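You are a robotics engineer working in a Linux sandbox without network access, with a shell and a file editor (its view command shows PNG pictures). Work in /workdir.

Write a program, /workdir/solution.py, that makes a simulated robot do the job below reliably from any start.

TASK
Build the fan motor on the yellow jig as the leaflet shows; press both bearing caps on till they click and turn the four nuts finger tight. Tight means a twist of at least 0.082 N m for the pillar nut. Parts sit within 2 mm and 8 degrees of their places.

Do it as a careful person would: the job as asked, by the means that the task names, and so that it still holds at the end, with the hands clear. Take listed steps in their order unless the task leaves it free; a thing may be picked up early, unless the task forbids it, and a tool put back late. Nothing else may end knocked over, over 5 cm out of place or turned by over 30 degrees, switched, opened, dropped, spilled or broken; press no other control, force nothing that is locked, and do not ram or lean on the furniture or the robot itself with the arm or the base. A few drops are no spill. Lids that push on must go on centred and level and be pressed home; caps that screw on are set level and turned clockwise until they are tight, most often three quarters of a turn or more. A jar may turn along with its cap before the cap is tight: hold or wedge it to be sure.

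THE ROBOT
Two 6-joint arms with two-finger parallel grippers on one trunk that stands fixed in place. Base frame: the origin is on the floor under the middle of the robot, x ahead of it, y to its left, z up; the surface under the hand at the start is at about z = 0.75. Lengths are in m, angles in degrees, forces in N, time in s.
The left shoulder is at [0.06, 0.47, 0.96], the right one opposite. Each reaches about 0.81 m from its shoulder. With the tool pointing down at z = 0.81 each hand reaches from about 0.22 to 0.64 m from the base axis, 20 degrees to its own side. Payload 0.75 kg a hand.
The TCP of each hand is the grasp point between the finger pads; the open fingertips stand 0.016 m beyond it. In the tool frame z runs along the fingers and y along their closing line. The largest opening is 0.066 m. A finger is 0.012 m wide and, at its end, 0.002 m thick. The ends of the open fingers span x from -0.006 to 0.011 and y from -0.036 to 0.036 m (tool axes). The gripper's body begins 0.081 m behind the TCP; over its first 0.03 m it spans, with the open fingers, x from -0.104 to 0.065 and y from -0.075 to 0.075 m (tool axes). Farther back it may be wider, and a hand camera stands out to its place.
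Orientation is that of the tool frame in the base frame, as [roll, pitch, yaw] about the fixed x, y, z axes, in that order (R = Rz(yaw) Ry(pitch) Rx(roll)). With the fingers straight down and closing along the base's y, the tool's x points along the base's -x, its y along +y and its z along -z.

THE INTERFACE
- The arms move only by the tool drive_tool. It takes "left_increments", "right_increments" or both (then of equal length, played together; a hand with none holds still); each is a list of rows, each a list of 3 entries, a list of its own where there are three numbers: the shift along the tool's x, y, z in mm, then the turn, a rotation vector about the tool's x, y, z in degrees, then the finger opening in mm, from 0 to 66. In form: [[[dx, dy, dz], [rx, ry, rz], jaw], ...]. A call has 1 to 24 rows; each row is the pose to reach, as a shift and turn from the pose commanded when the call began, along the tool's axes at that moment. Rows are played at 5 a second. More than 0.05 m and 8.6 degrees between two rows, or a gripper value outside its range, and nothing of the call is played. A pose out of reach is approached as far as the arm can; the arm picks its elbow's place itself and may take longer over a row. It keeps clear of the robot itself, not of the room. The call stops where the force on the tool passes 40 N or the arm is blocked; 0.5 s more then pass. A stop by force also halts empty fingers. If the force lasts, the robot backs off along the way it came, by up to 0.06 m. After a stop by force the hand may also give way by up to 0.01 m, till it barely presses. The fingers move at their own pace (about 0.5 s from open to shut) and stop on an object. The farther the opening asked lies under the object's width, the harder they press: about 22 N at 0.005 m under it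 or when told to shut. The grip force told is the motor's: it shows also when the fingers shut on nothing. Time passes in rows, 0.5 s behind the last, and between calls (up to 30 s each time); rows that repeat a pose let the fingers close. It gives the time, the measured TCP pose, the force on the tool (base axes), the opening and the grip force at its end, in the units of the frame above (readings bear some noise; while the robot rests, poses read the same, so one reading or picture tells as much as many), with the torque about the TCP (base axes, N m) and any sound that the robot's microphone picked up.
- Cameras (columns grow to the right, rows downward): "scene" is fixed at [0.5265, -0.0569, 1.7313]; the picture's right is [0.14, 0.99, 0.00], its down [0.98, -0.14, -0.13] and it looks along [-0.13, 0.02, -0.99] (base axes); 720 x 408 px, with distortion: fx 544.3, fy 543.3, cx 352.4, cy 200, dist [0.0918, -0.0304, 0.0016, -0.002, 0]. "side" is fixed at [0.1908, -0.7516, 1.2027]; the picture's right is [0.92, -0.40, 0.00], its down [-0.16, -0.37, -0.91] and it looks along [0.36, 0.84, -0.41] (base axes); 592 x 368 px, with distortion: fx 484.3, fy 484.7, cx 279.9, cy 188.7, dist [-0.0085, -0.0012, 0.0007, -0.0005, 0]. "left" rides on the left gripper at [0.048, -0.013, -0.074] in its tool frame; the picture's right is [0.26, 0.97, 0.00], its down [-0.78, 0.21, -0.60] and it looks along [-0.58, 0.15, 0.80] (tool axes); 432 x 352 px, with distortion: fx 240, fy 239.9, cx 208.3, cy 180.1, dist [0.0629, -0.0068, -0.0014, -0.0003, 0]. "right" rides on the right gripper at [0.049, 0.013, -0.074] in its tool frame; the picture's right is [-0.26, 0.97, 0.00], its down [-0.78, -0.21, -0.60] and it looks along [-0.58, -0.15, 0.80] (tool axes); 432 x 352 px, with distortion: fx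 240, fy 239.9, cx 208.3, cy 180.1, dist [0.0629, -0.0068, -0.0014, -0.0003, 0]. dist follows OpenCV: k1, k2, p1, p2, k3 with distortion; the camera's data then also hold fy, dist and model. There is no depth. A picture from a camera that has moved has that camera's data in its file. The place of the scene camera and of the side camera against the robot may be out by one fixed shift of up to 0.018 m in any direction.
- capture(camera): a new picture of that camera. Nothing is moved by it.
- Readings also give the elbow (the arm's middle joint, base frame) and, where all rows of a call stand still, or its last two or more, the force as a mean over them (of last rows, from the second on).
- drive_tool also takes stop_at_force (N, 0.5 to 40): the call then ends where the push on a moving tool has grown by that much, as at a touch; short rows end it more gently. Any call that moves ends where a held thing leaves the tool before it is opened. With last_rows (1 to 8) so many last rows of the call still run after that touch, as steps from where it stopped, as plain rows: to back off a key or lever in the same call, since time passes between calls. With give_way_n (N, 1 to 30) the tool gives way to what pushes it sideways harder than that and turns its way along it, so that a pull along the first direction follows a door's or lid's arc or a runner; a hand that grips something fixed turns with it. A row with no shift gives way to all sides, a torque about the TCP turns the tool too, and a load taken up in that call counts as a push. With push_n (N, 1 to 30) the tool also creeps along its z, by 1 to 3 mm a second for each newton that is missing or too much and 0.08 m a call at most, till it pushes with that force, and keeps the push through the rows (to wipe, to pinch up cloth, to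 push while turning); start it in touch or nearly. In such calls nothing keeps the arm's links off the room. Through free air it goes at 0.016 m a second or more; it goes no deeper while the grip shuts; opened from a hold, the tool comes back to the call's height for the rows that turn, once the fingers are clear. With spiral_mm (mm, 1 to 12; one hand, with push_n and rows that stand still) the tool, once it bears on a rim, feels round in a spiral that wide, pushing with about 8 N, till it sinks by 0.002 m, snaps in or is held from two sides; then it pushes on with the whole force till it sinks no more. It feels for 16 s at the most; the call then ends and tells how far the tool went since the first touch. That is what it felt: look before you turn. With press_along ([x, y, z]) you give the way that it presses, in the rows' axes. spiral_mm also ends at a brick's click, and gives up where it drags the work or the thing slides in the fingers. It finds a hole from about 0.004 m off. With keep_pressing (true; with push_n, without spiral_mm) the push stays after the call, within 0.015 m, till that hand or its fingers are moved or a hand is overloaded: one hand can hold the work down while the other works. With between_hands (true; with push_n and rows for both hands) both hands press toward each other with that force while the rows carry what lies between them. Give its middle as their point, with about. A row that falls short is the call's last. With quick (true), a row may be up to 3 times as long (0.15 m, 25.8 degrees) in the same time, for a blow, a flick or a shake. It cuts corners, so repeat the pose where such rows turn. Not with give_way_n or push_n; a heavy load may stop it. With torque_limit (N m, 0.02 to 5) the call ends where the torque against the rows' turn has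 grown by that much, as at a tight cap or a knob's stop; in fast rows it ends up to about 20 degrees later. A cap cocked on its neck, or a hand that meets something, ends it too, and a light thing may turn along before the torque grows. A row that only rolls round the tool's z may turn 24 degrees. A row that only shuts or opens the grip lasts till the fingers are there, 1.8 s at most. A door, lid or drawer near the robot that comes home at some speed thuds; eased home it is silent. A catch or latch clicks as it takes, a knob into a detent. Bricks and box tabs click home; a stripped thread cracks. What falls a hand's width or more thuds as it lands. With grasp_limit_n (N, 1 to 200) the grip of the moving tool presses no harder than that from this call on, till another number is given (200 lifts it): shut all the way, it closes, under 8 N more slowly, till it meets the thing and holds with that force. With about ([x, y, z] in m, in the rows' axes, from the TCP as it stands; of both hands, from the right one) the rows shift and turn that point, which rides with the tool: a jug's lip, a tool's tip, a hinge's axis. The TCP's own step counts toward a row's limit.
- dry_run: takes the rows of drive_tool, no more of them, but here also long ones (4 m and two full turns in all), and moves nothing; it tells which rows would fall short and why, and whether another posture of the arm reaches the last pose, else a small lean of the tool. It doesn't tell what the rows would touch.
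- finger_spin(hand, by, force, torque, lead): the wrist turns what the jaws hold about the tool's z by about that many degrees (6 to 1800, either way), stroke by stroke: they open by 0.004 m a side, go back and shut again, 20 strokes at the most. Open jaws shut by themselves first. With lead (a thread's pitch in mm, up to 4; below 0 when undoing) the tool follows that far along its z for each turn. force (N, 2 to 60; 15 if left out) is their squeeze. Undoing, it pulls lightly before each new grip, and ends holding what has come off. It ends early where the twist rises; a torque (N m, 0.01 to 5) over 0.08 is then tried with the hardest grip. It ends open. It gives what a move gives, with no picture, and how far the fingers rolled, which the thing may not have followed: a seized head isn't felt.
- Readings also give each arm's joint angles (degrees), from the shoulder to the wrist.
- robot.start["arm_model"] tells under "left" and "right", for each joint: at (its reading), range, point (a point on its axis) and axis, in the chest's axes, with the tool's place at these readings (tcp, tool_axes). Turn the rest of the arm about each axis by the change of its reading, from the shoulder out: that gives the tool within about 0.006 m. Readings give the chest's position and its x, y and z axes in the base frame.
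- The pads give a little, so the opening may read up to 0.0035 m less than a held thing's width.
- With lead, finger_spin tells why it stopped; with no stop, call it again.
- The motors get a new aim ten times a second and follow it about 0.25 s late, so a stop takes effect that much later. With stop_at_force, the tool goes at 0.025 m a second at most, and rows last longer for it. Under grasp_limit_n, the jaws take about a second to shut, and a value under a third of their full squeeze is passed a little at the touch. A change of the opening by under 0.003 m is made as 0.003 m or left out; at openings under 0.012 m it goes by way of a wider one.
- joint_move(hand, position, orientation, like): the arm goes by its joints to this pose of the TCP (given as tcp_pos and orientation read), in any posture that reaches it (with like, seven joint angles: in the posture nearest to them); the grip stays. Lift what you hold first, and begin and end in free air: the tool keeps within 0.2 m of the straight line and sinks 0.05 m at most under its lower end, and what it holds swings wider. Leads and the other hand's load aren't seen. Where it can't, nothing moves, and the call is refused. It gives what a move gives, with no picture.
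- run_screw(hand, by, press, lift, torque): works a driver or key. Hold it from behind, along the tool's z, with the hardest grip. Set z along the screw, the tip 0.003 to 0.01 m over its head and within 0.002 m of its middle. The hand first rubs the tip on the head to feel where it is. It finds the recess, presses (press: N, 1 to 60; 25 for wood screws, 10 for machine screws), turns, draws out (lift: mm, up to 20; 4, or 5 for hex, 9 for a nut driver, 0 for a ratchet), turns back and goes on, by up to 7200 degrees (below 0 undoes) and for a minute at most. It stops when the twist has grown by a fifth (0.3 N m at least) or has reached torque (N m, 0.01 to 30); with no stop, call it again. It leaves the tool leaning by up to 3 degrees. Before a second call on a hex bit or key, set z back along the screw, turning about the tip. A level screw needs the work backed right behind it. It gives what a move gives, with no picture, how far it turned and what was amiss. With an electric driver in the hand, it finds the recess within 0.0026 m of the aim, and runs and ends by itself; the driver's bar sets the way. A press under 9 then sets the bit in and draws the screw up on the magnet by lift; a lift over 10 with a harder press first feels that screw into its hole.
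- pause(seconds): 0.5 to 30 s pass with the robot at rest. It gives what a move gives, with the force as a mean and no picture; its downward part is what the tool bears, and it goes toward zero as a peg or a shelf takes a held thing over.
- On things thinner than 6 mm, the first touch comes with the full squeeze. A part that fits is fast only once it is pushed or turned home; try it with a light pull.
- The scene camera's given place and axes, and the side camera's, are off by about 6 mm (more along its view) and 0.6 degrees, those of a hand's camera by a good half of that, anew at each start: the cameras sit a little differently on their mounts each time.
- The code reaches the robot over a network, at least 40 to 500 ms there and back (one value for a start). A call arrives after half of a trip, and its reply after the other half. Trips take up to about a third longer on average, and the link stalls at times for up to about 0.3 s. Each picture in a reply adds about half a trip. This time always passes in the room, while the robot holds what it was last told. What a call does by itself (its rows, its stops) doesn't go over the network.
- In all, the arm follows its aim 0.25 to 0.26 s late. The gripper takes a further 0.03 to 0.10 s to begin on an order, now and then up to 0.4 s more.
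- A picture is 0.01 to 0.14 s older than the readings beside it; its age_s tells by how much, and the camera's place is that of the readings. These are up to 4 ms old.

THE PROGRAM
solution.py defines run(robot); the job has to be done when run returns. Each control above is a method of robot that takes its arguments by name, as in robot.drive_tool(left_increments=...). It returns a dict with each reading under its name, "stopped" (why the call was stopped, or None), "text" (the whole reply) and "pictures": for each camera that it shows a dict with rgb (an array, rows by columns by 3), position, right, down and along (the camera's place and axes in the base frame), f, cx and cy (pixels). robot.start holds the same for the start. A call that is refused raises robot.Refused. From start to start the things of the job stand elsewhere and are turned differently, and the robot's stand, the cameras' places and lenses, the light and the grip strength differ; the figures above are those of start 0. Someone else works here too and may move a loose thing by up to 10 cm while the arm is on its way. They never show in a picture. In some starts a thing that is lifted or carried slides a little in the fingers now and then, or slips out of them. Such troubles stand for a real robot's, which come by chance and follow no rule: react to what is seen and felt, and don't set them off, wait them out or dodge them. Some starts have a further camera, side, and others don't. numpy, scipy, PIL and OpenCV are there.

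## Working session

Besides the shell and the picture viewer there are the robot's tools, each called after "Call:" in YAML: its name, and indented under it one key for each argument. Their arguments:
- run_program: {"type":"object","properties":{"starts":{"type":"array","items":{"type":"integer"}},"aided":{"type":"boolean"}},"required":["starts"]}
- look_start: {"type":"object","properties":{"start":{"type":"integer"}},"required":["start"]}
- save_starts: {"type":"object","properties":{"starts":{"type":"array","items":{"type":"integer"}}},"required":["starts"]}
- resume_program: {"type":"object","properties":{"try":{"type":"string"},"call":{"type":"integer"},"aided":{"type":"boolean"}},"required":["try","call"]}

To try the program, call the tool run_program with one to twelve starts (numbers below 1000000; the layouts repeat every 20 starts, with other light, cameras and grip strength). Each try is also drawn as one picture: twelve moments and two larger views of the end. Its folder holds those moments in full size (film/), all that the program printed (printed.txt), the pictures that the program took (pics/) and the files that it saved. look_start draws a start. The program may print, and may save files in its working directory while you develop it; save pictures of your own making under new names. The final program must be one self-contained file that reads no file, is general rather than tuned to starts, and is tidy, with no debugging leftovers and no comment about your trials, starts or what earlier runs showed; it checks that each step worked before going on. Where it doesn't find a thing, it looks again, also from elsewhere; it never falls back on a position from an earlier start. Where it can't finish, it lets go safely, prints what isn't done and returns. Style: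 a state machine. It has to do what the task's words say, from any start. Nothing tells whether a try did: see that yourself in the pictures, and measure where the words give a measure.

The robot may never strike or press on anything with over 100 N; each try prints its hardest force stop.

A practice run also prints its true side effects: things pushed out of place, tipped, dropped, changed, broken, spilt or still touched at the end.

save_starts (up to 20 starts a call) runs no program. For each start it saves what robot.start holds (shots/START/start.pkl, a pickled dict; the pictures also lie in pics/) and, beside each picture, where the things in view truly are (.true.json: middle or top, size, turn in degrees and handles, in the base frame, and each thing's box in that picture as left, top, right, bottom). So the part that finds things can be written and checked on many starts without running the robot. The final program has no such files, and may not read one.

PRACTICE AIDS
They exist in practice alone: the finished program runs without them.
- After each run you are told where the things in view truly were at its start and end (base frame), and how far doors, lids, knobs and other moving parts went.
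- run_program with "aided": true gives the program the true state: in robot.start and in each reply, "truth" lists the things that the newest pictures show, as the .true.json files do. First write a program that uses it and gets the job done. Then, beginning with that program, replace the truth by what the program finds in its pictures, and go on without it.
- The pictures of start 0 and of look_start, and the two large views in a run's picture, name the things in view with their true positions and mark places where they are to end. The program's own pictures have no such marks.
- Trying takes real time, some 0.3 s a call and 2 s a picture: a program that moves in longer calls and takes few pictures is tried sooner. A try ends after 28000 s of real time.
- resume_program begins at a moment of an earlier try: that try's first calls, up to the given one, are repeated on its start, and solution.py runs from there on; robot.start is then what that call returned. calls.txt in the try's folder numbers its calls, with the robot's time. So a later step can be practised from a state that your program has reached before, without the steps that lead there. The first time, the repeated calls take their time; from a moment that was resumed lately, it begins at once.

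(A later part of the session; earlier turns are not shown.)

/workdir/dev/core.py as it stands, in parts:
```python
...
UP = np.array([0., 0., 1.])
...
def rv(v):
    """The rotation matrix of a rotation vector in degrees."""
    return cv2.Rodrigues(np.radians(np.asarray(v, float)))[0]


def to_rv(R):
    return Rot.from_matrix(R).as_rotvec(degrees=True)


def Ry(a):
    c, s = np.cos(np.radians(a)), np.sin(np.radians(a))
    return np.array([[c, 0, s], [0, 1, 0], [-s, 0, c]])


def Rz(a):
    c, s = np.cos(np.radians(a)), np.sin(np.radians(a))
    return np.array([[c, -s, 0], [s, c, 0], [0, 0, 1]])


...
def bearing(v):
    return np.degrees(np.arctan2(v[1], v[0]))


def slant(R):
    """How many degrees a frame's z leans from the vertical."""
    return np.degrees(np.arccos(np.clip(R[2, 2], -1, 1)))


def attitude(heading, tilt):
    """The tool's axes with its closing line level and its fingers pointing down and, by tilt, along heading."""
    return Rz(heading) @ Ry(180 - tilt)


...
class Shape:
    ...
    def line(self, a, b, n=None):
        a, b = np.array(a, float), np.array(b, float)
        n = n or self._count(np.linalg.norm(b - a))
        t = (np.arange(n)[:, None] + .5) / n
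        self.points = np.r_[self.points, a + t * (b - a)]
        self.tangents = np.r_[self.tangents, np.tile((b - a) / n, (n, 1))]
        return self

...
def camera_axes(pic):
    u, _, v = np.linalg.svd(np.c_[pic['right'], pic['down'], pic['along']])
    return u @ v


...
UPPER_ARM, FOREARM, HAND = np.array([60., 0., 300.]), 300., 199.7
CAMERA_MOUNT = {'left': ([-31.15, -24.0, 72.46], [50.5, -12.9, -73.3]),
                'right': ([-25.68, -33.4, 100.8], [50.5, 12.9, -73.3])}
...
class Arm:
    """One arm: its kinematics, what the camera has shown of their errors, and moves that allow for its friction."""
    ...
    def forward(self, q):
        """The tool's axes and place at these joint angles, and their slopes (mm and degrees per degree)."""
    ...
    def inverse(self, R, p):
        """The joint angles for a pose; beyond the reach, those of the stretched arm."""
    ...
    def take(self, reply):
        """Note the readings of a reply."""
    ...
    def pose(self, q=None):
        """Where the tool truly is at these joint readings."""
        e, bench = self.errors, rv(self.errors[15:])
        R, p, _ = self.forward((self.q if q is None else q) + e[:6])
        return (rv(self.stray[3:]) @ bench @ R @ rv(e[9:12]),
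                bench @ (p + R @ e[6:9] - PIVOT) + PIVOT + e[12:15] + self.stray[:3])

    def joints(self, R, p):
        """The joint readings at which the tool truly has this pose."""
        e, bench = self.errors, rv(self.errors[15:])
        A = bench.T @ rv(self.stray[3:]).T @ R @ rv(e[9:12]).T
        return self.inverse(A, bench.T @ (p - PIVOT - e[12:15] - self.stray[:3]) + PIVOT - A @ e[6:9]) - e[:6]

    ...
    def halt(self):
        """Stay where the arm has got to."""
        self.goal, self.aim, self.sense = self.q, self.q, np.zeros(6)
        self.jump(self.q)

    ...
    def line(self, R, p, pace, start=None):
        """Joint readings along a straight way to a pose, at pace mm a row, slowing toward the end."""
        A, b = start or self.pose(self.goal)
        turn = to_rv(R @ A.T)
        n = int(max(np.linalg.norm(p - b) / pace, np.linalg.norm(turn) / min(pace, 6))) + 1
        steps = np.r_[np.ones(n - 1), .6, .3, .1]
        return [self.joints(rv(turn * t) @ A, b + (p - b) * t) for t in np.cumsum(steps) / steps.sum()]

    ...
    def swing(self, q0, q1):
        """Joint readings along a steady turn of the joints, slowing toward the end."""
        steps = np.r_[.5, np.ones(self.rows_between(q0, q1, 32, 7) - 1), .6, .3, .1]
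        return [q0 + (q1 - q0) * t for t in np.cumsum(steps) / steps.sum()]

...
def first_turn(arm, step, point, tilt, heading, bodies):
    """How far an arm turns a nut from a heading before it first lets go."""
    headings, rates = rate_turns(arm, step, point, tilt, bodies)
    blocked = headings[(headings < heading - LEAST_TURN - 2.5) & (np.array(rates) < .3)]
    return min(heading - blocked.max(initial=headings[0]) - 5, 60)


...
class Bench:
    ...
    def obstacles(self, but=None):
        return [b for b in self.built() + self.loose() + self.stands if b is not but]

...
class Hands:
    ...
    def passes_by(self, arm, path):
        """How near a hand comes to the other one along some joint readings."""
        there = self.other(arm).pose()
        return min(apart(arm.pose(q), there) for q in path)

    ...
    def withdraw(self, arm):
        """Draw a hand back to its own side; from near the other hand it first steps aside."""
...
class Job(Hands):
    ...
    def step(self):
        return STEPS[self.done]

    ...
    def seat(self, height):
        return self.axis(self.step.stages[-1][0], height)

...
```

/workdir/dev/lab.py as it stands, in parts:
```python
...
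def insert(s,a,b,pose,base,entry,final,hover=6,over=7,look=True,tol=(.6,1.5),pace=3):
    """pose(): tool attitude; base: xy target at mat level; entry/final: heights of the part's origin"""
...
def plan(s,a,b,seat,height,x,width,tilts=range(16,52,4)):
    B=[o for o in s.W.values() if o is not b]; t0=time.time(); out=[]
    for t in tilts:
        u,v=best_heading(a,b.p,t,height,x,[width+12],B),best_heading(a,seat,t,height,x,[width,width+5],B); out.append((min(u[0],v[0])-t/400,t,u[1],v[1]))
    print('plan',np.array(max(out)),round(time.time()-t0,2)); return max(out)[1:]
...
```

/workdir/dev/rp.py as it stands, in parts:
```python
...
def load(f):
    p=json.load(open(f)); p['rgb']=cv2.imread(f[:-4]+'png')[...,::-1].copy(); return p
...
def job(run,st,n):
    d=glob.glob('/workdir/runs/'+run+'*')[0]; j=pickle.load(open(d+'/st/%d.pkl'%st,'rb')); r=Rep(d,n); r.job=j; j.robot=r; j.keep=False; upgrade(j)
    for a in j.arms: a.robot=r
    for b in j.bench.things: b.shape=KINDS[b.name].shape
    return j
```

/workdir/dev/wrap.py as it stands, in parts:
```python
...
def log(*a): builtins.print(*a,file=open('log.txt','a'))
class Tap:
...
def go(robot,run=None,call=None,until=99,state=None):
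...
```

View /workdir/v/a.png

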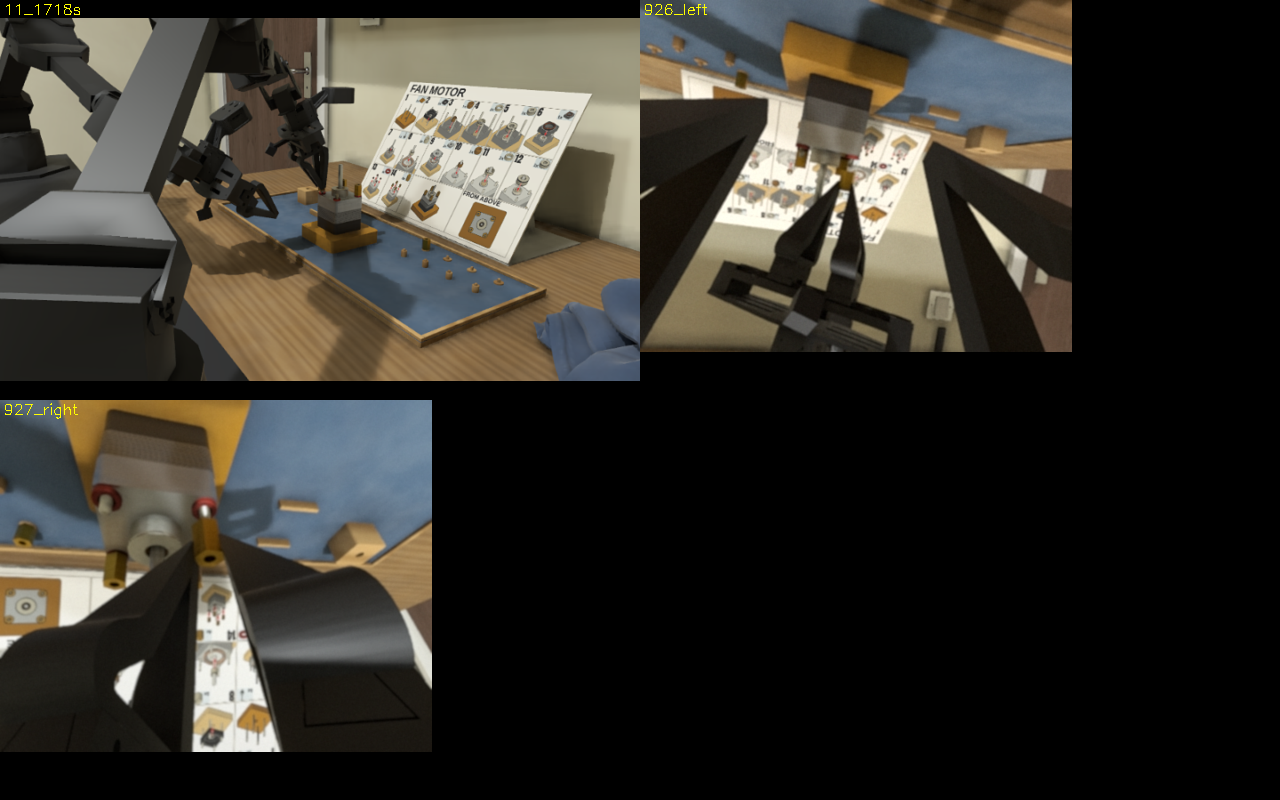

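```bash
cd /workdir && grep -h -B3 -A3 "out of reach" runs/056_start144/log.txt | cut -c1-230 | head -30; grep -h "robot's body" runs/051_start129/log.txt | head -2 | cut -c1-200; cat > /tmp/r173.py <<'E'
import sys; sys.path.insert(0,'/workdir/dev')
from rp import *
d='/workdir/runs/057_start153'
n=[int(l.split()[0]) for l in open(d+'/log.txt') if re.match(r'\d+ t=\d+ THREAD 17',l)][0]
j=job('057_start153',n,n); j.__class__=Job
def setq(a,f):
    p=json.load(open(f)); R=camera_axes(p)@rv(CAMERA_MOUNT[a.name][0]).T
    a.q=a.goal=a.aim=a.inverse(R,np.array(p['position'])*1000-R@CAMERA_MOUNT[a.name][1])
L,Rr=j.arms
print('057: left',L.q,L.pose()[1],'right',Rr.q,j.plan.tilt,j.plan.give)
setq(L,'/workdir/runs/059_start173/pics/926_left.json'); setq(Rr,'/workdir/runs/059_start173/pics/927_right.json')
def links(a,q):
    s=a.side; R1=Rz(s*q[0]); e=a.shoulder+R1@Ry(q[1])@UPPER_ARM; w=e+(R1@Ry(q[1]+q[2]))[:,2]*FOREARM; return e,w
for a in j.arms: print(a.name,a.q,a.pose()[1],'head',bearing(a.pose()[0][:,2]),'tilt',180-slant(a.pose()[0]),links(a,a.q))
pl=j.plan; give=bearing(Rr.pose()[0][:,2]); tilt=180-slant(Rr.pose()[0])
centre=j.seat(j.step.low); turn=first_turn(Rr,j.step,centre,round(tilt/5)*5,round(give),j.bench.obstacles()); print('turn',turn)
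R,p=Rr.pose(); Rr.q=Rr.goal=Rr.joints(Rz(-turn)@R,centre+Rz(-turn)@(p-centre)-8*UP); print('right after',Rr.q,links(Rr,Rr.q),'apart',j.passes_by(L,[L.q]))
def follow(path,*a,**k):
    print('follow',len(path),path[-1],L.pose(path[-1])[1],links(L,path[-1]),'apart',j.passes_by(L,path)); L.q=L.goal=path[-1]
L.follow=follow
j.withdraw(L)
E
python3 /tmp/r173.py
```

```text
    908 see l 0.69/1656 sur [-0.1 -0.1 -0. ] 0.0 r 0.63/2319 sur [ 0.3 -0.2  0. ] 0.0 | nut 0.86 0.18 260 moved [-0.2  0.   0.3] [-0. -0. -0.] at [-22.7  22.9  99.1] [-0.  0. 25.]
    909 sink 8.9 [ 0.09 -0.5  -7.62] F [-1.6 -2.   5.1]
909 t=1725 THREAD 17 nut
   !! 910 drive_tool None ['right hand out of reach, approached as far as the arm can: row 14 (row 14: the arm would meet the other arm; short by 0.0 m and 4.0 degrees)']
>>> thread, step 18: the right arm stopped short: None
911 t=1730 RECOVER 17 nut
    911 release at 91.2 low 90.2 [1.1 2.3 2.5]
--
    919 nut height 91.32 49 [  0.73   0.14 270.4 ] jig [515.78 -58.34] 0.3
    919 straddle [ 0.85 -1.81 21.94]
    922 settle r 3 [-0.21  0.57 -0.25]
   !! 930 drive_tool None ['right hand out of reach, approached as far as the arm can: row 1 (row 1: the arm would meet the other arm; short by 0.0 m and 7.0 degrees)']
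   !! 931 drive_tool None ['right hand out of reach, approached as far as the arm can: row 1 (row 1: the arm would meet the other arm; short by 0.001 m and 7.0 degrees)']
>>> run_down, step 18: the right arm stopped short: None
932 t=1759 RECOVER 17 nut
   !! 935 drive_tool None ['left hand out of reach, approached as far as the arm can: row 2 (row 2: the arm would meet the other arm; short by 0.009 m and 0.0 degrees)']
>>> recover, step 18: the left arm stopped short: None
936 t=1765 RECOVER 17 nut
   !! 939 drive_tool None ['left hand out of reach, approached as far as the arm can: row 2 (row 2: the arm would meet the other arm; short by 0.007 m and 0.0 degrees)']
>>> recover, step 18: the left arm stopped short: None
940 t=1770 RECOVER 17 nut
   !! 943 drive_tool None ['left hand out of reach, approached as far as the arm can: row 3 (row 3: the arm would meet the other arm; short by 0.01 m and 0.0 degrees)']
>>> recover, step 18: the left arm stopped short: None
944 t=1776 RECOVER 17 nut
   !! 947 drive_tool None ['left hand out of reach, approached as far as the arm can: row 7 (row 7: the arm would meet the other arm; short by 0.025 m and 4.0 degrees)']
>>> recover, step 18: the left arm stopped short: None
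948 t=1783 RECOVER 17 nut
   !! 951 drive_tool None ['left hand out of reach, approached as far as the arm can: row 1 (row 1: the arm would meet the other arm; short by 0.007 m and 0.0 degrees)']
>>> recover, step 18: the left arm stopped short: None
952 t=1788 RECOVER 17 nut
   !! 728 drive_tool None ["right hand out of reach, approached as far as the arm can: row 19 (row 19: the arm would meet the robot's body; short by 0.005 m and 0.0 degrees)"]
   !! 737 drive_tool None ["right hand out of reach, approached as far as the arm can: row 19 (row 19: the arm would meet the robot's body; short by 0.004 m and 0.0 degrees)"]
057: left [  40.84   33.38   99.02   98.19   23.83 -119.16] [448.99  35.61 859.44] right [ 48.87  42.92  63.13 -16.2   52.24  28.83] 25 24.56926016529868
left [ 75.15  54.83  56.86 -60.04  68.27  97.84] [366.52 -60.2  856.86] head 1.3701113078494813 tilt 54.81351986028358 (array([ 131.7 ,  199.55, 1083.76]), array([203.14, -69.91, 972.91]))
right [ 48.29  43.72  59.38 -13.    56.31  25.56] [496.78 -36.75 884.67] head 23.9437701805839 tilt 23.27243258570374 (array([ 226.8 , -282.84, 1135.35]), array([ 421.2 ,  -64.71, 1067.34]))
turn 39.43073983470132
right after [ 52.19  56.15  37.28 -24.08  78.19  67.57] (array([ 233.22, -246.75, 1077.27]), array([ 416.8 ,  -10.16, 1059.34])) apart 53.25858784018672
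follow 7 [ 76.51  45.94  74.66 -63.24  65.01 107.05] [344.02 -21.23 856.86] (array([ 120.02,  219.78, 1125.49]), array([180.24, -31.32, 972.77])) apart 56.93616272333125
follow 7 [ 75.29  38.79  88.97 -67.13  61.03 113.87] [344.02  23.77 856.86] (array([ 119.58,  243.  , 1156.27]), array([179.8 ,  13.58, 972.57])) apart 60.0
follow 7 [ 73.83  32.62 101.27 -71.36  57.76 120.1 ] [344.02  68.77 856.86] (array([ 119.12,  266.16, 1180.35]), array([179.35,  58.51, 972.38])) apart 60.0
follow 23 [ 34.62  -0.78 119.29  -4.17  37.49   4.85] [400.   250.   936.14] (array([ 106.02,  438.23, 1260.79]), array([ 322.94,  288.45, 1117.57])) apart 40.146033352734825
```

```bash
cd /workdir && grep "^728 \|^737 " runs/051_start129/trace.txt | cut -c1-170; cat > dev/x1.py <<'E'
from wrap import *
def test(robot):
    P=builtins.print
    t=Tap(robot); L,Rr=Arm(t,'left'),Arm(t,'right'); L.halt(); Rr.halt()
    def short(o): return [l for l in o['text'].split('\n') if not l.startswith(('clock','left_','right_','chest','stops so','stopped in','left joints','right joints'))]
    Rr.follow(Rr.swing(Rr.goal,Rr.joints(attitude(30,25),np.array([400,-250,936.]))))
    q=np.array([75.15,54.83,56.86,-60.04,68.27,97.84]); R,p=L.pose(q)
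    L.follow(L.swing(L.goal,L.joints(R,p+80*UP))); L.go(R,p)
    def rows(a,qs):
        A,b,_=a.forward(a.aim); return [[list(A.T@(p-b)),list(to_rv(A.T@R)),66.] for R,p in [a.forward(q)[:2] for q in qs]]
    for sh in ([-22.5,39,0],[-45,0,0],[-22.5,-39,0],[0,45,0],[0,90,0],[0,0,60],[22,39,0]):
        o=robot.dry_run(left_increments=rows(L,L.line(R,p+sh,10))); log(sh,{k:v for k,v in o.items() if k!='pictures'})
    aims=L.line(R,p+[-45,0,0],10)
    o=robot.drive_tool(left_increments=rows(L,aims)); log('drive',short(o),o['left_tcp_pos'],o['stopped'])
    o=robot.drive_tool(left_increments=[[[0,0,0],[0,0,0],66]]); log('zero',short(o),o['left_tcp_pos'])
    L.take(o); A,b,_=L.forward(aims[-1])
    try: o=robot.joint_move(hand='left',position=o['left_tcp_pos'],orientation=o['left_orientation']); log('jm',short(o),o['left_tcp_pos'])
    except robot.Refused as e: log('refused',e)
    o=robot.drive_tool(left_increments=[[list(A.T@[20,0,0]),[0,0,0],66]]); log('+20',short(o),o['left_tcp_pos'])
    o=robot.drive_tool(left_increments=[[list(A.T@[25,0,0]),[0,0,0],66]]); log('+25',short(o),o['left_tcp_pos'])
    o=robot.drive_tool(left_increments=[[list(A.T@[20,0,0]),[0,0,0],66]]); log('+20',short(o),o['left_tcp_pos'])
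E
cat > solution.py <<'E'
import sys; sys.path.insert(0,'/workdir/dev')
from x1 import test
def run(robot): test(robot)
E
```

```text
728 drive r 24 1335.7 [ 213.  -354.9  795. ] [32.3, -4.4, 0.0, 159.1, 14.3, 18.1, -72.2] [1.4, 1.7, -2.2] 0.03 0.0125
737 drive r 24 1354.3 [ 213.5 -356.3  791.4] [31.8, -2.8, 0.0, 158.4, 14.1, 18.7, -72.3] [1.9, 1.7, -3.1] 0.06 0.0112
```

Call:
run_program:
  starts: [173]

```text
start 173: the program ran to its end; ended at 17 s after 18 calls; force stops 0; side effects: none; picture: runs/060_start173/film.png
truly, at the start (base frame, m): rear end bell middle [0.475, 0.075, 0.768], turned -90.0 degrees; front end bell middle [0.475, -0.195, 0.769], turned -90.0 degrees; stator middle [0.585, 0.075, 0.778], turned -90.0 degrees; armature middle [0.595, 0.165, 0.825], turned -90.0 degrees; nylon spacer middle [0.595, 0.215, 0.764], turned -90.0 degrees; shaft bush middle [0.455, 0.155, 0.763], turned -90.0 degrees; felt ring middle [0.455, 0.208, 0.762], turned -90.0 degrees; shaft bush middle [0.455, -0.275, 0.763], turned -90.0 degrees; felt ring middle [0.455, -0.328, 0.762], turned -90.0 degrees; fibre washer middle [0.57, -0.175, 0.769], turned -90.0 degrees; fibre washer middle [0.57, -0.223, 0.769], turned -90.0 degrees; fibre washer middle [0.57, -0.271, 0.769], turned -90.0 degrees; fibre washer middle [0.57, -0.319, 0.769], turned -90.0 degrees; bearing cap middle [0.515, 0.175, 0.764], turned -90.0 degrees; bearing cap middle [0.515, -0.295, 0.764], turned -90.0 degrees; pillar nut middle [0.62, -0.175, 0.769], turned -90.0 degrees
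truly, at the end (base frame, m): rear end bell middle [0.475, 0.075, 0.768], turned -90.0 degrees; front end bell middle [0.475, -0.195, 0.769], turned -90.0 degrees; stator middle [0.585, 0.075, 0.778], turned -90.0 degrees; armature middle [0.595, 0.165, 0.825], turned -90.0 degrees; nylon spacer middle [0.595, 0.215, 0.764], turned -90.0 degrees; shaft bush middle [0.455, 0.155, 0.763], turned -90.0 degrees; felt ring middle [0.455, 0.208, 0.762], turned -90.0 degrees; shaft bush middle [0.455, -0.275, 0.763], turned -90.0 degrees; felt ring middle [0.455, -0.328, 0.762], turned -90.0 degrees; fibre washer middle [0.57, -0.175, 0.769], turned -90.0 degrees; fibre washer middle [0.57, -0.223, 0.769], turned -90.0 degrees; fibre washer middle [0.57, -0.271, 0.769], turned -90.0 degrees; fibre washer middle [0.57, -0.319, 0.769], turned -90.0 degrees; bearing cap middle [0.515, 0.175, 0.764], turned -90.0 degrees; bearing cap middle [0.515, -0.295, 0.764], turned -90.0 degrees; pillar nut middle [0.62, -0.175, 0.769], turned -90.0 degrees
```

```bash
cd /workdir && cut -c1-700 runs/060_start173/log.txt; cp dev/solution_v1.py solution.py
```

```text
[-22.5, 39, 0] {'stopped': None, 'text': 'every row is in reach', 'every row is in reach': ''}
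[-45, 0, 0] {'stopped': None, 'text': 'every row is in reach', 'every row is in reach': ''}
[-22.5, -39, 0] {'stopped': None, 'text': 'every row is in reach', 'every row is in reach': ''}
[0, 45, 0] {'stopped': None, 'text': 'every row is in reach', 'every row is in reach': ''}
[0, 90, 0] {'stopped': None, 'text': 'every row is in reach', 'every row is in reach': ''}
[0, 0, 60] {'stopped': None, 'text': 'every row is in reach', 'every row is in reach': ''}
[22, 39, 0] {'stopped': None, 'text': 'every row is in reach', 'every row is in reach': ''}
drive [] [0.322, -0.0584, 0.8368] None
zero [] [0.3217, -0.0585, 0.8369]
jm [] [0.3214, -0.0576, 0.8327]
+20 [] [0.3408, -0.0526, 0.8272]
+25 [] [0.3661, -0.0518, 0.8262]
+20 [] [0.3847, -0.0524, 0.8253]
```

```bash
cd /workdir && wc -l src/*.py
```

```text
    66 src/a_geo.py
   394 src/b_vis.py
   362 src/c_arm.py
    61 src/d_parts.py
   151 src/e_plan.py
   250 src/f_map.py
   798 src/g_job.py
  2082 total
```

```bash
cd /workdir && cat src/c_arm.py
```

```text
# ---- The arms ----

UPPER_ARM, FOREARM, HAND = np.array([60., 0., 300.]), 300., 199.7
CAMERA_MOUNT = {'left': ([-31.15, -24.0, 72.46], [50.5, -12.9, -73.3]),
                'right': ([-25.68, -33.4, 100.8], [50.5, 12.9, -73.3])}
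OPEN = 66.
# How the joints trail their command: degrees per mm/degree of lever, degrees, and N m per degree.
SAG = np.array([0, .13, .07, .08, .1, 0])
FRICTION, LOAD_FRICTION = np.array([.17, 0, .3, .15, .15, .15]), np.array([0, .095, 0, 0, 0, 0])
STIFFNESS = np.array([.75, 4.6, 4., 1.36, .65, .18])
PRESS_STIFFNESS = np.array([1.5, 4.3, 4.2, 1.4, 1.2, 1.])
NUDGES = np.stack(np.meshgrid(*[np.linspace(-1.5, 1.5, 7)] * 3), -1).reshape(-1, 3)
# The errors of an arm's readings: six joint offsets, then a shift and a turn at the tool, and the same at the bench.
USUAL_ERRORS = np.r_[[0] * 6, -2.45, [0] * 11]
ERROR_SPREAD = np.r_[.7, .3, .5, 2.5, 2.5, 2.5, .6, .6, .6, .3, .3, .3, 10, 10, 5, .3, .3, 2.5]
STRAY = np.diag(np.r_[[.5] * 3, [.15] * 3] ** 2)
PIVOT = np.array([500., 0., 760.])
TO_DEGREES = np.diag(np.r_[1, 1, 1, np.degrees([1, 1, 1])])


def finger_edges(side):
    m = np.array([1, side, 1])
    return (Shape().line([10.9, 0, 16.1] * m, [1, 0, 16.1] * m, 14)
            .line([10.9, 1.63, 16.1] * m, [19.5, 23.74, -30] * m, 40)
            .line([1, 0, 16.1] * m, [-19.05, 5.47, -40] * m, 40))


def skin(sections, step):
    """Points on a solid whose cross-sections (z, x0, x1, y0, y1) are rectangles."""
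    sections, points = np.array(sections, float), []
    for z in np.linspace(sections[0, 0], sections[-1, 0], int(np.ptp(sections[:, 0]) / step) + 2):
        x0, x1, y0, y1 = (np.interp(z, sections[:, 0], column) for column in sections.T[1:])
        x, y = np.meshgrid(*(np.linspace(a, b, int((b - a) / step) + 2) for a, b in ((x0, x1), (y0, y1))))
        rim = (x == x0) | (x == x1) | (y == y0) | (y == y1) | (z == sections[-1, 0])
        points.append(np.c_[x[rim], y[rim], np.full(rim.sum(), z)])
    return np.concatenate(points)


FINGER = [(-72, -18, 18, 7.5, 25), (-52, -24, 28, 7, 26), (-44, -21.5, 30, 6.7, 26), (-36, -18.5, 27.5, 6, 24.6),
          (16.1, 1, 10.9, 0, 1.6)]
FINGER_SKIN = skin(FINGER, 2.5)
HAND_SKIN = np.r_[skin([(-115, -28, 28, -76, 76), (-72, -20, 20, -72, 72)], 6),
                  skin([(-98, 20, 68, -28, 28), (-68, 38, 62, -26, 26)], 6),
                  skin([(-150, -105, -28, -28, 28), (-95, -105, -55, -28, 28)], 8),
                  skin([(-240, -35, 35, -35, 35), (-115, -30, 30, -30, 30)], 10)]
PINCH = np.array([5.9, 0, 14.])


def finger_solid(side):
    m = np.array([1, side, 1])
    blade = [[11.5, -.6, 16.7], [.4, -.6, 16.7], [11.5, 2.2, 16.7], [.4, 2.2, 16.7],
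             [22.3, 5.7, -40], [22.3, 28.5, -40], [-20.5, 4.9, -40], [-20.5, 27, -40],
             [-27, 7, -60], [-27, 27, -60], [21, 8, -72], [21, 28, -72]]
    knee = [[x, y, z] for x, z in ((21, -34), (30, -43), (32, -50), (28, -58), (15, -62), (15, -36)) for y in (6, 28)]
    return Shape().hull(blade * m).hull(knee * m)


FINGERS = {side: finger_solid(side) for side in (1, -1)}


def fingers(tool, gap):
    return [Body(FINGERS[s], p=(0, s * gap / 2, 0), parent=tool) for s in (1, -1)]


def hand_skin(gap, load=None):
    """Points on a hand and on what it holds, in the tool's frame."""
    finger = FINGER_SKIN + [0, gap / 2, 0]
    held = np.zeros((0, 3))
    if load is not None:
        held = np.r_[load.shape.points, [[0, 0, load.shape.slabs[:, 5].min()]]] @ load.R.T + load.p
    return np.r_[finger, finger * [1, -1, 1], HAND_SKIN, held]


def clearance(R, p, points, bodies, least=25.):
    """The least distance between some bodies and these points of a hand at a pose."""
    X = points @ R.T + p
    for body in bodies:
        A, b = body.world()
        slabs = body.shape.slabs
        if X[:, 2].min() < b[2] + slabs[:, 6].max() + 40 * (1 - A[2, 2]) + least:
            P = (X - b) @ A
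            wide = (np.abs(slabs[:, :2]).max(1) + slabs[:, 2]).max() + least
            near = (np.abs(P[:, 0]) < wide) & (np.abs(P[:, 1]) < wide) & (P[:, 2] < slabs[:, 6].max() + least)
            least = body.shape.distance(P[near]).min(initial=least)
    return least


class Trouble(Exception):
    """Something hasn't gone as it should."""


class Lost(Trouble):
    """A part isn't where it should be."""


class Unseated(Trouble):
    """A part sits badly in its place."""


class Slip(Lost):
    """What the fingers held has left them."""


class Arm:
    """One arm: its kinematics, what the camera has shown of their errors, and moves that allow for its friction."""
    just_driven = None

    def __init__(self, robot, name):
        self.robot, self.name = robot, name
        self.side = 1 if name == 'right' else -1
        self.shoulder = np.array([60., -470. * self.side, 960.])
        self.errors, self.doubt = USUAL_ERRORS, np.diag(ERROR_SPREAD ** 2)
        self.marks, self.stray = [], np.zeros(6)
        self.jaw, self.load, self.weight, self.clicks = OPEN, None, 0., 0
        self.take(robot.start)
        self.goal = self.aim = self.q
        self.sense, self.trim, self.way = np.zeros(6), np.zeros((2, 6)), np.zeros(6)
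        self.told_mount = self.mount_in(robot.start['pictures'][name])
        self.mount = self.find_mount(robot.start['pictures'][name])

    def forward(self, q):
        """The tool's axes and place at these joint angles, and their slopes (mm and degrees per degree)."""
        s = self.side
        R1 = Rz(s * q[0])
        R3 = R1 @ Ry(q[1] + q[2])
        elbow = self.shoulder + R1 @ Ry(q[1]) @ UPPER_ARM
        wrist = elbow + R3[:, 2] * FOREARM
        R5 = R3 @ Rz(s * q[3]) @ Ry(q[4])
        p = wrist + R5[:, 2] * HAND
        axes = np.array([s * UP, R1[:, 1], R1[:, 1], s * R3[:, 2], R5[:, 1], s * R5[:, 2]])
        levers = p - np.array([self.shoulder, self.shoulder, elbow, wrist, wrist, wrist])
        return R5 @ Rz(s * q[5]), p, np.c_[np.radians(np.cross(axes, levers)), axes].T

    def inverse(self, R, p):
        """The joint angles for a pose; beyond the reach, those of the stretched arm."""
        w = p - R[:, 2] * HAND - self.shoulder
        a, b = np.linalg.norm(UPPER_ARM), FOREARM
        bend = np.arccos(np.clip((w @ w - a * a - b * b) / (2 * a * b), -1, 1))
        crook = np.arctan2(UPPER_ARM[0], UPPER_ARM[2])
        q1 = np.degrees(np.arctan2(np.hypot(*w[:2]), w[2]) - np.arctan2(b * np.sin(bend), a + b * np.cos(bend)) - crook)
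        q2 = np.degrees(bend + crook)
        M = (Rz(bearing(w)) @ Ry(q1 + q2)).T @ R
        return np.array([self.side * bearing(w), q1, q2, self.side * bearing(M[:, 2]), slant(M),
                         self.side * bearing([-M[2, 0], M[2, 1]])])

    def take(self, reply):
        """Note the readings of a reply."""
        n = self.name
        self.read(np.delete(reply[n + '_joint angles'], 2),
                  Rot.from_euler('xyz', reply[n + '_orientation'], degrees=True).as_matrix(),
                  np.array(reply[n + '_tcp_pos']) * 1000)
        self.gap = reply[n + '_finger_gap'] * 1000
        self.force = np.array(reply.get(n + '_mean force', reply[n + '_wrist_force']))
        self.torque = np.array(reply[n + '_wrist_torque'])
        self.clicks += any(sound in str(reply.get('heard')) for sound in ('snap', 'click'))

    def read(self, q, R, p):
        A, b, J = self.forward(q)
        self.q = q + np.linalg.solve(J.T @ J + np.eye(6), J.T @ np.r_[p - b, to_rv(R @ A.T)])

    def pose(self, q=None):
        """Where the tool truly is at these joint readings."""
        e, bench = self.errors, rv(self.errors[15:])
        R, p, _ = self.forward((self.q if q is None else q) + e[:6])
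        return (rv(self.stray[3:]) @ bench @ R @ rv(e[9:12]),
                bench @ (p + R @ e[6:9] - PIVOT) + PIVOT + e[12:15] + self.stray[:3])

    def joints(self, R, p):
        """The joint readings at which the tool truly has this pose."""
        e, bench = self.errors, rv(self.errors[15:])
        A = bench.T @ rv(self.stray[3:]).T @ R @ rv(e[9:12]).T
        return self.inverse(A, bench.T @ (p - PIVOT - e[12:15] - self.stray[:3]) + PIVOT - A @ e[6:9]) - e[:6]

    def reachable(self, R, p):
        """A point, drawn toward the shoulder till the tool gets there with these axes."""
        for _ in range(40):
            if self.joints(R, p)[2] < 22:
                p = p + 2 * unit((self.shoulder - p) * [1, 1, 0])
        return p

    def slopes(self, q):
        """How the tool's true pose changes with each of the errors."""
        R, p, J = self.forward(q + self.errors[:6])
        none, one = np.zeros((3, 3)), np.eye(3)
        return np.c_[J, np.block([[R, none, one, np.radians(np.cross(one, p - PIVOT)).T], [none, R, none, one]])]

    def surprise(self, q, tool):
        """How far a tool frame that was seen lies from where the readings put it."""
        R, p = self.pose(q)
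        return np.r_[tool.p - p, to_rv(tool.R @ R.T)]

    def command(self, q, sense):
        """The command that brings the joints to q against gravity and, in the sense that they move, friction."""
        load = -self.forward(q)[2][2]
        trim = self.trim[0] * (1 - sense) / 2 + self.trim[1] * (1 + sense) / 2
        give = self.weight * np.degrees(load) / 1000 / STIFFNESS
        return q - load * SAG - give + (FRICTION + np.abs(load) * LOAD_FRICTION + .35 * np.abs(give)) * sense - trim

    def head_for(self, q):
        self.sense = np.clip(self.sense + (q - self.goal) / .08, -1, 1)
        self.goal = q
        return self.command(q, self.sense)

    def retrim(self):
        """Allow for what the joints, in the sense that they moved, have ended off their goal."""
        self.trim[(self.sense > 0) * 1, range(6)] += np.clip(self.q - self.goal, -.5, .5) * .3
        self.trim = np.clip(self.trim, -.8, .8)

    def miss(self, R, p, point=PINCH):
        """How far a point of the tool is from where a pose would have it."""
        A, b = self.pose()
        return A @ point + b - R @ point - p

    def strain(self, q):
        """How far the shoulder's command has to lead it to raise the arm here."""
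        return (q - self.command(q, -np.ones(6)))[1] - self.trim[0, 1]

    def jump(self, q):
        """A short move through free air by an absolute command, which is more exact than rows are."""
        aim = self.head_for(q)
        R, p, _ = self.forward(aim)
        try:
            self.take(self.robot.joint_move(hand=self.name, position=list(p / 1000), like=list(np.insert(aim, 2, 0)),
                                            orientation=list(Rot.from_matrix(R).as_euler('xyz', degrees=True))))
            self.aim, Arm.just_driven = aim, None
        except self.robot.Refused:
            self.follow([q])

    def halt(self):
        """Stay where the arm has got to."""
        self.goal, self.aim, self.sense = self.q, self.q, np.zeros(6)
        self.jump(self.q)

    def way_down(self, q, height, point):
        """The joints' travel that sinks a point by this height, with a slight turn so that no joint stands still."""
        R, _, J = self.forward(q)
        ways = np.c_[-height * UP - np.cross(np.radians(NUDGES), R @ point), NUDGES] @ np.linalg.inv(J).T
        lively = np.minimum(np.abs(ways) / [.25, .4, .5, .7, .7, .3], 1).min(1)
        way = ways[np.argmax(lively - .15 * np.linalg.norm(NUDGES, axis=1))]
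        return way / max(np.abs(way).max() / 10, 1)

    def settle(self, R, p, across, along, point=PINCH, height=8):
        """Come down on a pose, again if need be, till a point of the tool is this near its place. Returns the miss."""
        if np.linalg.norm(self.pose()[1] - p) > height + 8:
            self.go(R, p + (height + 3) * UP, pace=10)
        shift = np.zeros(3)
        for k in range(4):
            q = self.joints(R, p + shift)
            way = self.way_down(q, height, point)
            self.jump(q - way)
            self.jump(q)
            miss = self.miss(R, p, point)
            if np.hypot(*miss[:2]) < across and abs(miss[2]) < along:
                break
            self.retrim()
            shift -= np.clip(miss, -4, 4) * (.65 if k == 0 else .35)
        self.way = way / height
        return miss

    def sink(self, depth):
        """Go on down the way that the arm has settled, so that no joint turns back."""
        self.follow([self.goal + self.way * d for d in np.linspace(0, depth, int(depth / 3) + 2)[1:]])

    def drive(self, aims, jaws=None, **options):
        """Play joint commands, one a row."""
        jaws = np.broadcast_to(self.jaw if jaws is None else jaws, len(aims))
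        for k in range(0, len(aims), 24):
            A, b, _ = self.forward(self.aim)
            poses = [self.forward(q)[:2] for q in aims[k:k + 24]]
            rows = [[list(A.T @ (p - b)), list(to_rv(A.T @ R)), float(jaw)] for (R, p), jaw in zip(poses, jaws[k:])]
            reply = self.robot.drive_tool(**{self.name + '_increments': rows}, **options)
            self.take(reply)
            self.aim, self.jaw, Arm.just_driven = aims[k + len(rows) - 1], rows[-1][2], self
            if reply['stopped'] or 'out of reach' in reply['text'] or np.abs(self.q - self.aim).max() > 9:
                self.halt()
                why = reply['stopped'] or 'it cannot get there'
                raise (Slip if 'left the tool' in why else Trouble)(f'the {self.name} arm stopped short: {why}')

    def follow(self, path, jaws=None, **options):
        """Go through these joint readings, one a row, with each joint's friction taken up ahead of it."""
        aims = [self.head_for(q) for q in path]
        rows, openings, last = [], [], self.aim
        for q, jaw in zip(aims, np.broadcast_to(self.jaw if jaws is None else jaws, len(aims))):
            n = self.rows_between(last, q, 44, 7.5)
            rows += [last + (q - last) * (k + 1) / n for k in range(n)]
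            openings += [jaw] * n
            last = q
        self.drive(rows, openings, **options)

    def rows_between(self, q0, q1, mm, degrees):
        rates = [self.forward(q)[2] @ (q1 - q0) for q in np.linspace(q0, q1, 1 if np.abs(q1 - q0).max() < 5 else 5)]
        return int(max(max(np.linalg.norm(r[:3]) / mm, np.linalg.norm(r[3:]) / degrees) for r in rates)) + 1

    def line(self, R, p, pace, start=None):
        """Joint readings along a straight way to a pose, at pace mm a row, slowing toward the end."""
        A, b = start or self.pose(self.goal)
        turn = to_rv(R @ A.T)
        n = int(max(np.linalg.norm(p - b) / pace, np.linalg.norm(turn) / min(pace, 6))) + 1
        steps = np.r_[np.ones(n - 1), .6, .3, .1]
        return [self.joints(rv(turn * t) @ A, b + (p - b) * t) for t in np.cumsum(steps) / steps.sum()]

    def go(self, R, p, pace=12, jaw=None):
        self.follow(self.line(R, p, pace), jaw)

    def swing(self, q0, q1):
        """Joint readings along a steady turn of the joints, slowing toward the end."""
        steps = np.r_[.5, np.ones(self.rows_between(q0, q1, 32, 7) - 1), .6, .3, .1]
        return [q0 + (q1 - q0) * t for t in np.cumsum(steps) / steps.sum()]

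    def grip(self, jaw, **options):
        self.drive([self.aim] * 2, jaw, **options)

    def mount_in(self, pic):
        """The camera's axes and place against the tool's readings, as a picture's data give them."""
        R, p, _ = self.forward(self.q)
        return R.T @ camera_axes(pic), R.T @ (np.array(pic['position']) * 1000 - p)

    def find_mount(self, pic):
        """Where the camera truly sits on the gripper, from the open fingers in its picture."""
        camera = Frame(rv(CAMERA_MOUNT[self.name][0]), CAMERA_MOUNT[self.name][1]).loosen(4, .35)
        sightings = [(View(pic, camera), [Body(finger_edges(s), p=(0, s * self.gap / 2, 0)) for s in (1, -1)])]
        search(sightings, camera, tries=2000)
        fit(sightings, [camera], spans=(4, 3, 2, 1.5))
        return camera.fix()

    def look(self):
        """A view from the hand's camera. Its data also tell how far the joints have crept since the last readings."""
        pic = self.robot.capture(camera=self.name)['pictures'][self.name]
        if Arm.just_driven is self:
            self.told_mount, Arm.just_driven = self.mount_in(pic), None
        R = camera_axes(pic) @ self.told_mount[0].T
        self.read(self.q, R, np.array(pic['position']) * 1000 - R @ self.told_mount[1])
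        tool = Frame()
        view = View(pic, Frame(self.mount.R, self.mount.p, tool), fingers(tool, self.gap))
        view.tool, view.arm, view.q = tool, self, self.q
        return self.expect(view)

    def expect(self, view, spread=1):
        """Set a view's tool frame to what the readings make of it, as loose as the arm's errors are unknown."""
        slopes, keep = self.slopes(view.q), 0
        if self.marks:
            keep = np.exp(-np.linalg.norm(view.q - self.marks[-1][0]) / 60)
            slopes = slopes - keep * self.slopes(self.marks[-1][0])
        cov, to_radians = slopes @ self.doubt @ slopes.T + (1.25 - keep ** 2) * STRAY, np.linalg.inv(TO_DEGREES)
        view.tool.R, view.tool.p = self.pose(view.q)
        view.tool.believe(to_radians @ cov @ to_radians * spread ** 2)
        return view

    def learn(self, view):
        """Fit the errors to the poses that the camera has shown; what is left over at the newest is kept as well."""
        self.marks = [mark for mark in self.marks if np.linalg.norm(mark[0] - view.q) > 8][-24:] + [(view.q, view.tool)]
        self.stray = np.zeros(6)
        for leniency in (np.inf, 40, 20):
            H, g = np.diag(ERROR_SPREAD ** -2), (USUAL_ERRORS - self.errors) / ERROR_SPREAD ** 2
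            for q, tool in self.marks:
                miss, slopes = self.surprise(q, tool), self.slopes(q)
                info = np.linalg.inv(TO_DEGREES @ tool.cov @ TO_DEGREES + STRAY)
                gain = slopes.T @ info / (1 + miss @ info @ miss / leniency)
                H, g = H + gain @ slopes, g + gain @ miss
            self.doubt = np.linalg.inv(H)
            self.errors = self.errors + self.doubt @ g
        self.stray = self.surprise(view.q, view.tool)
```

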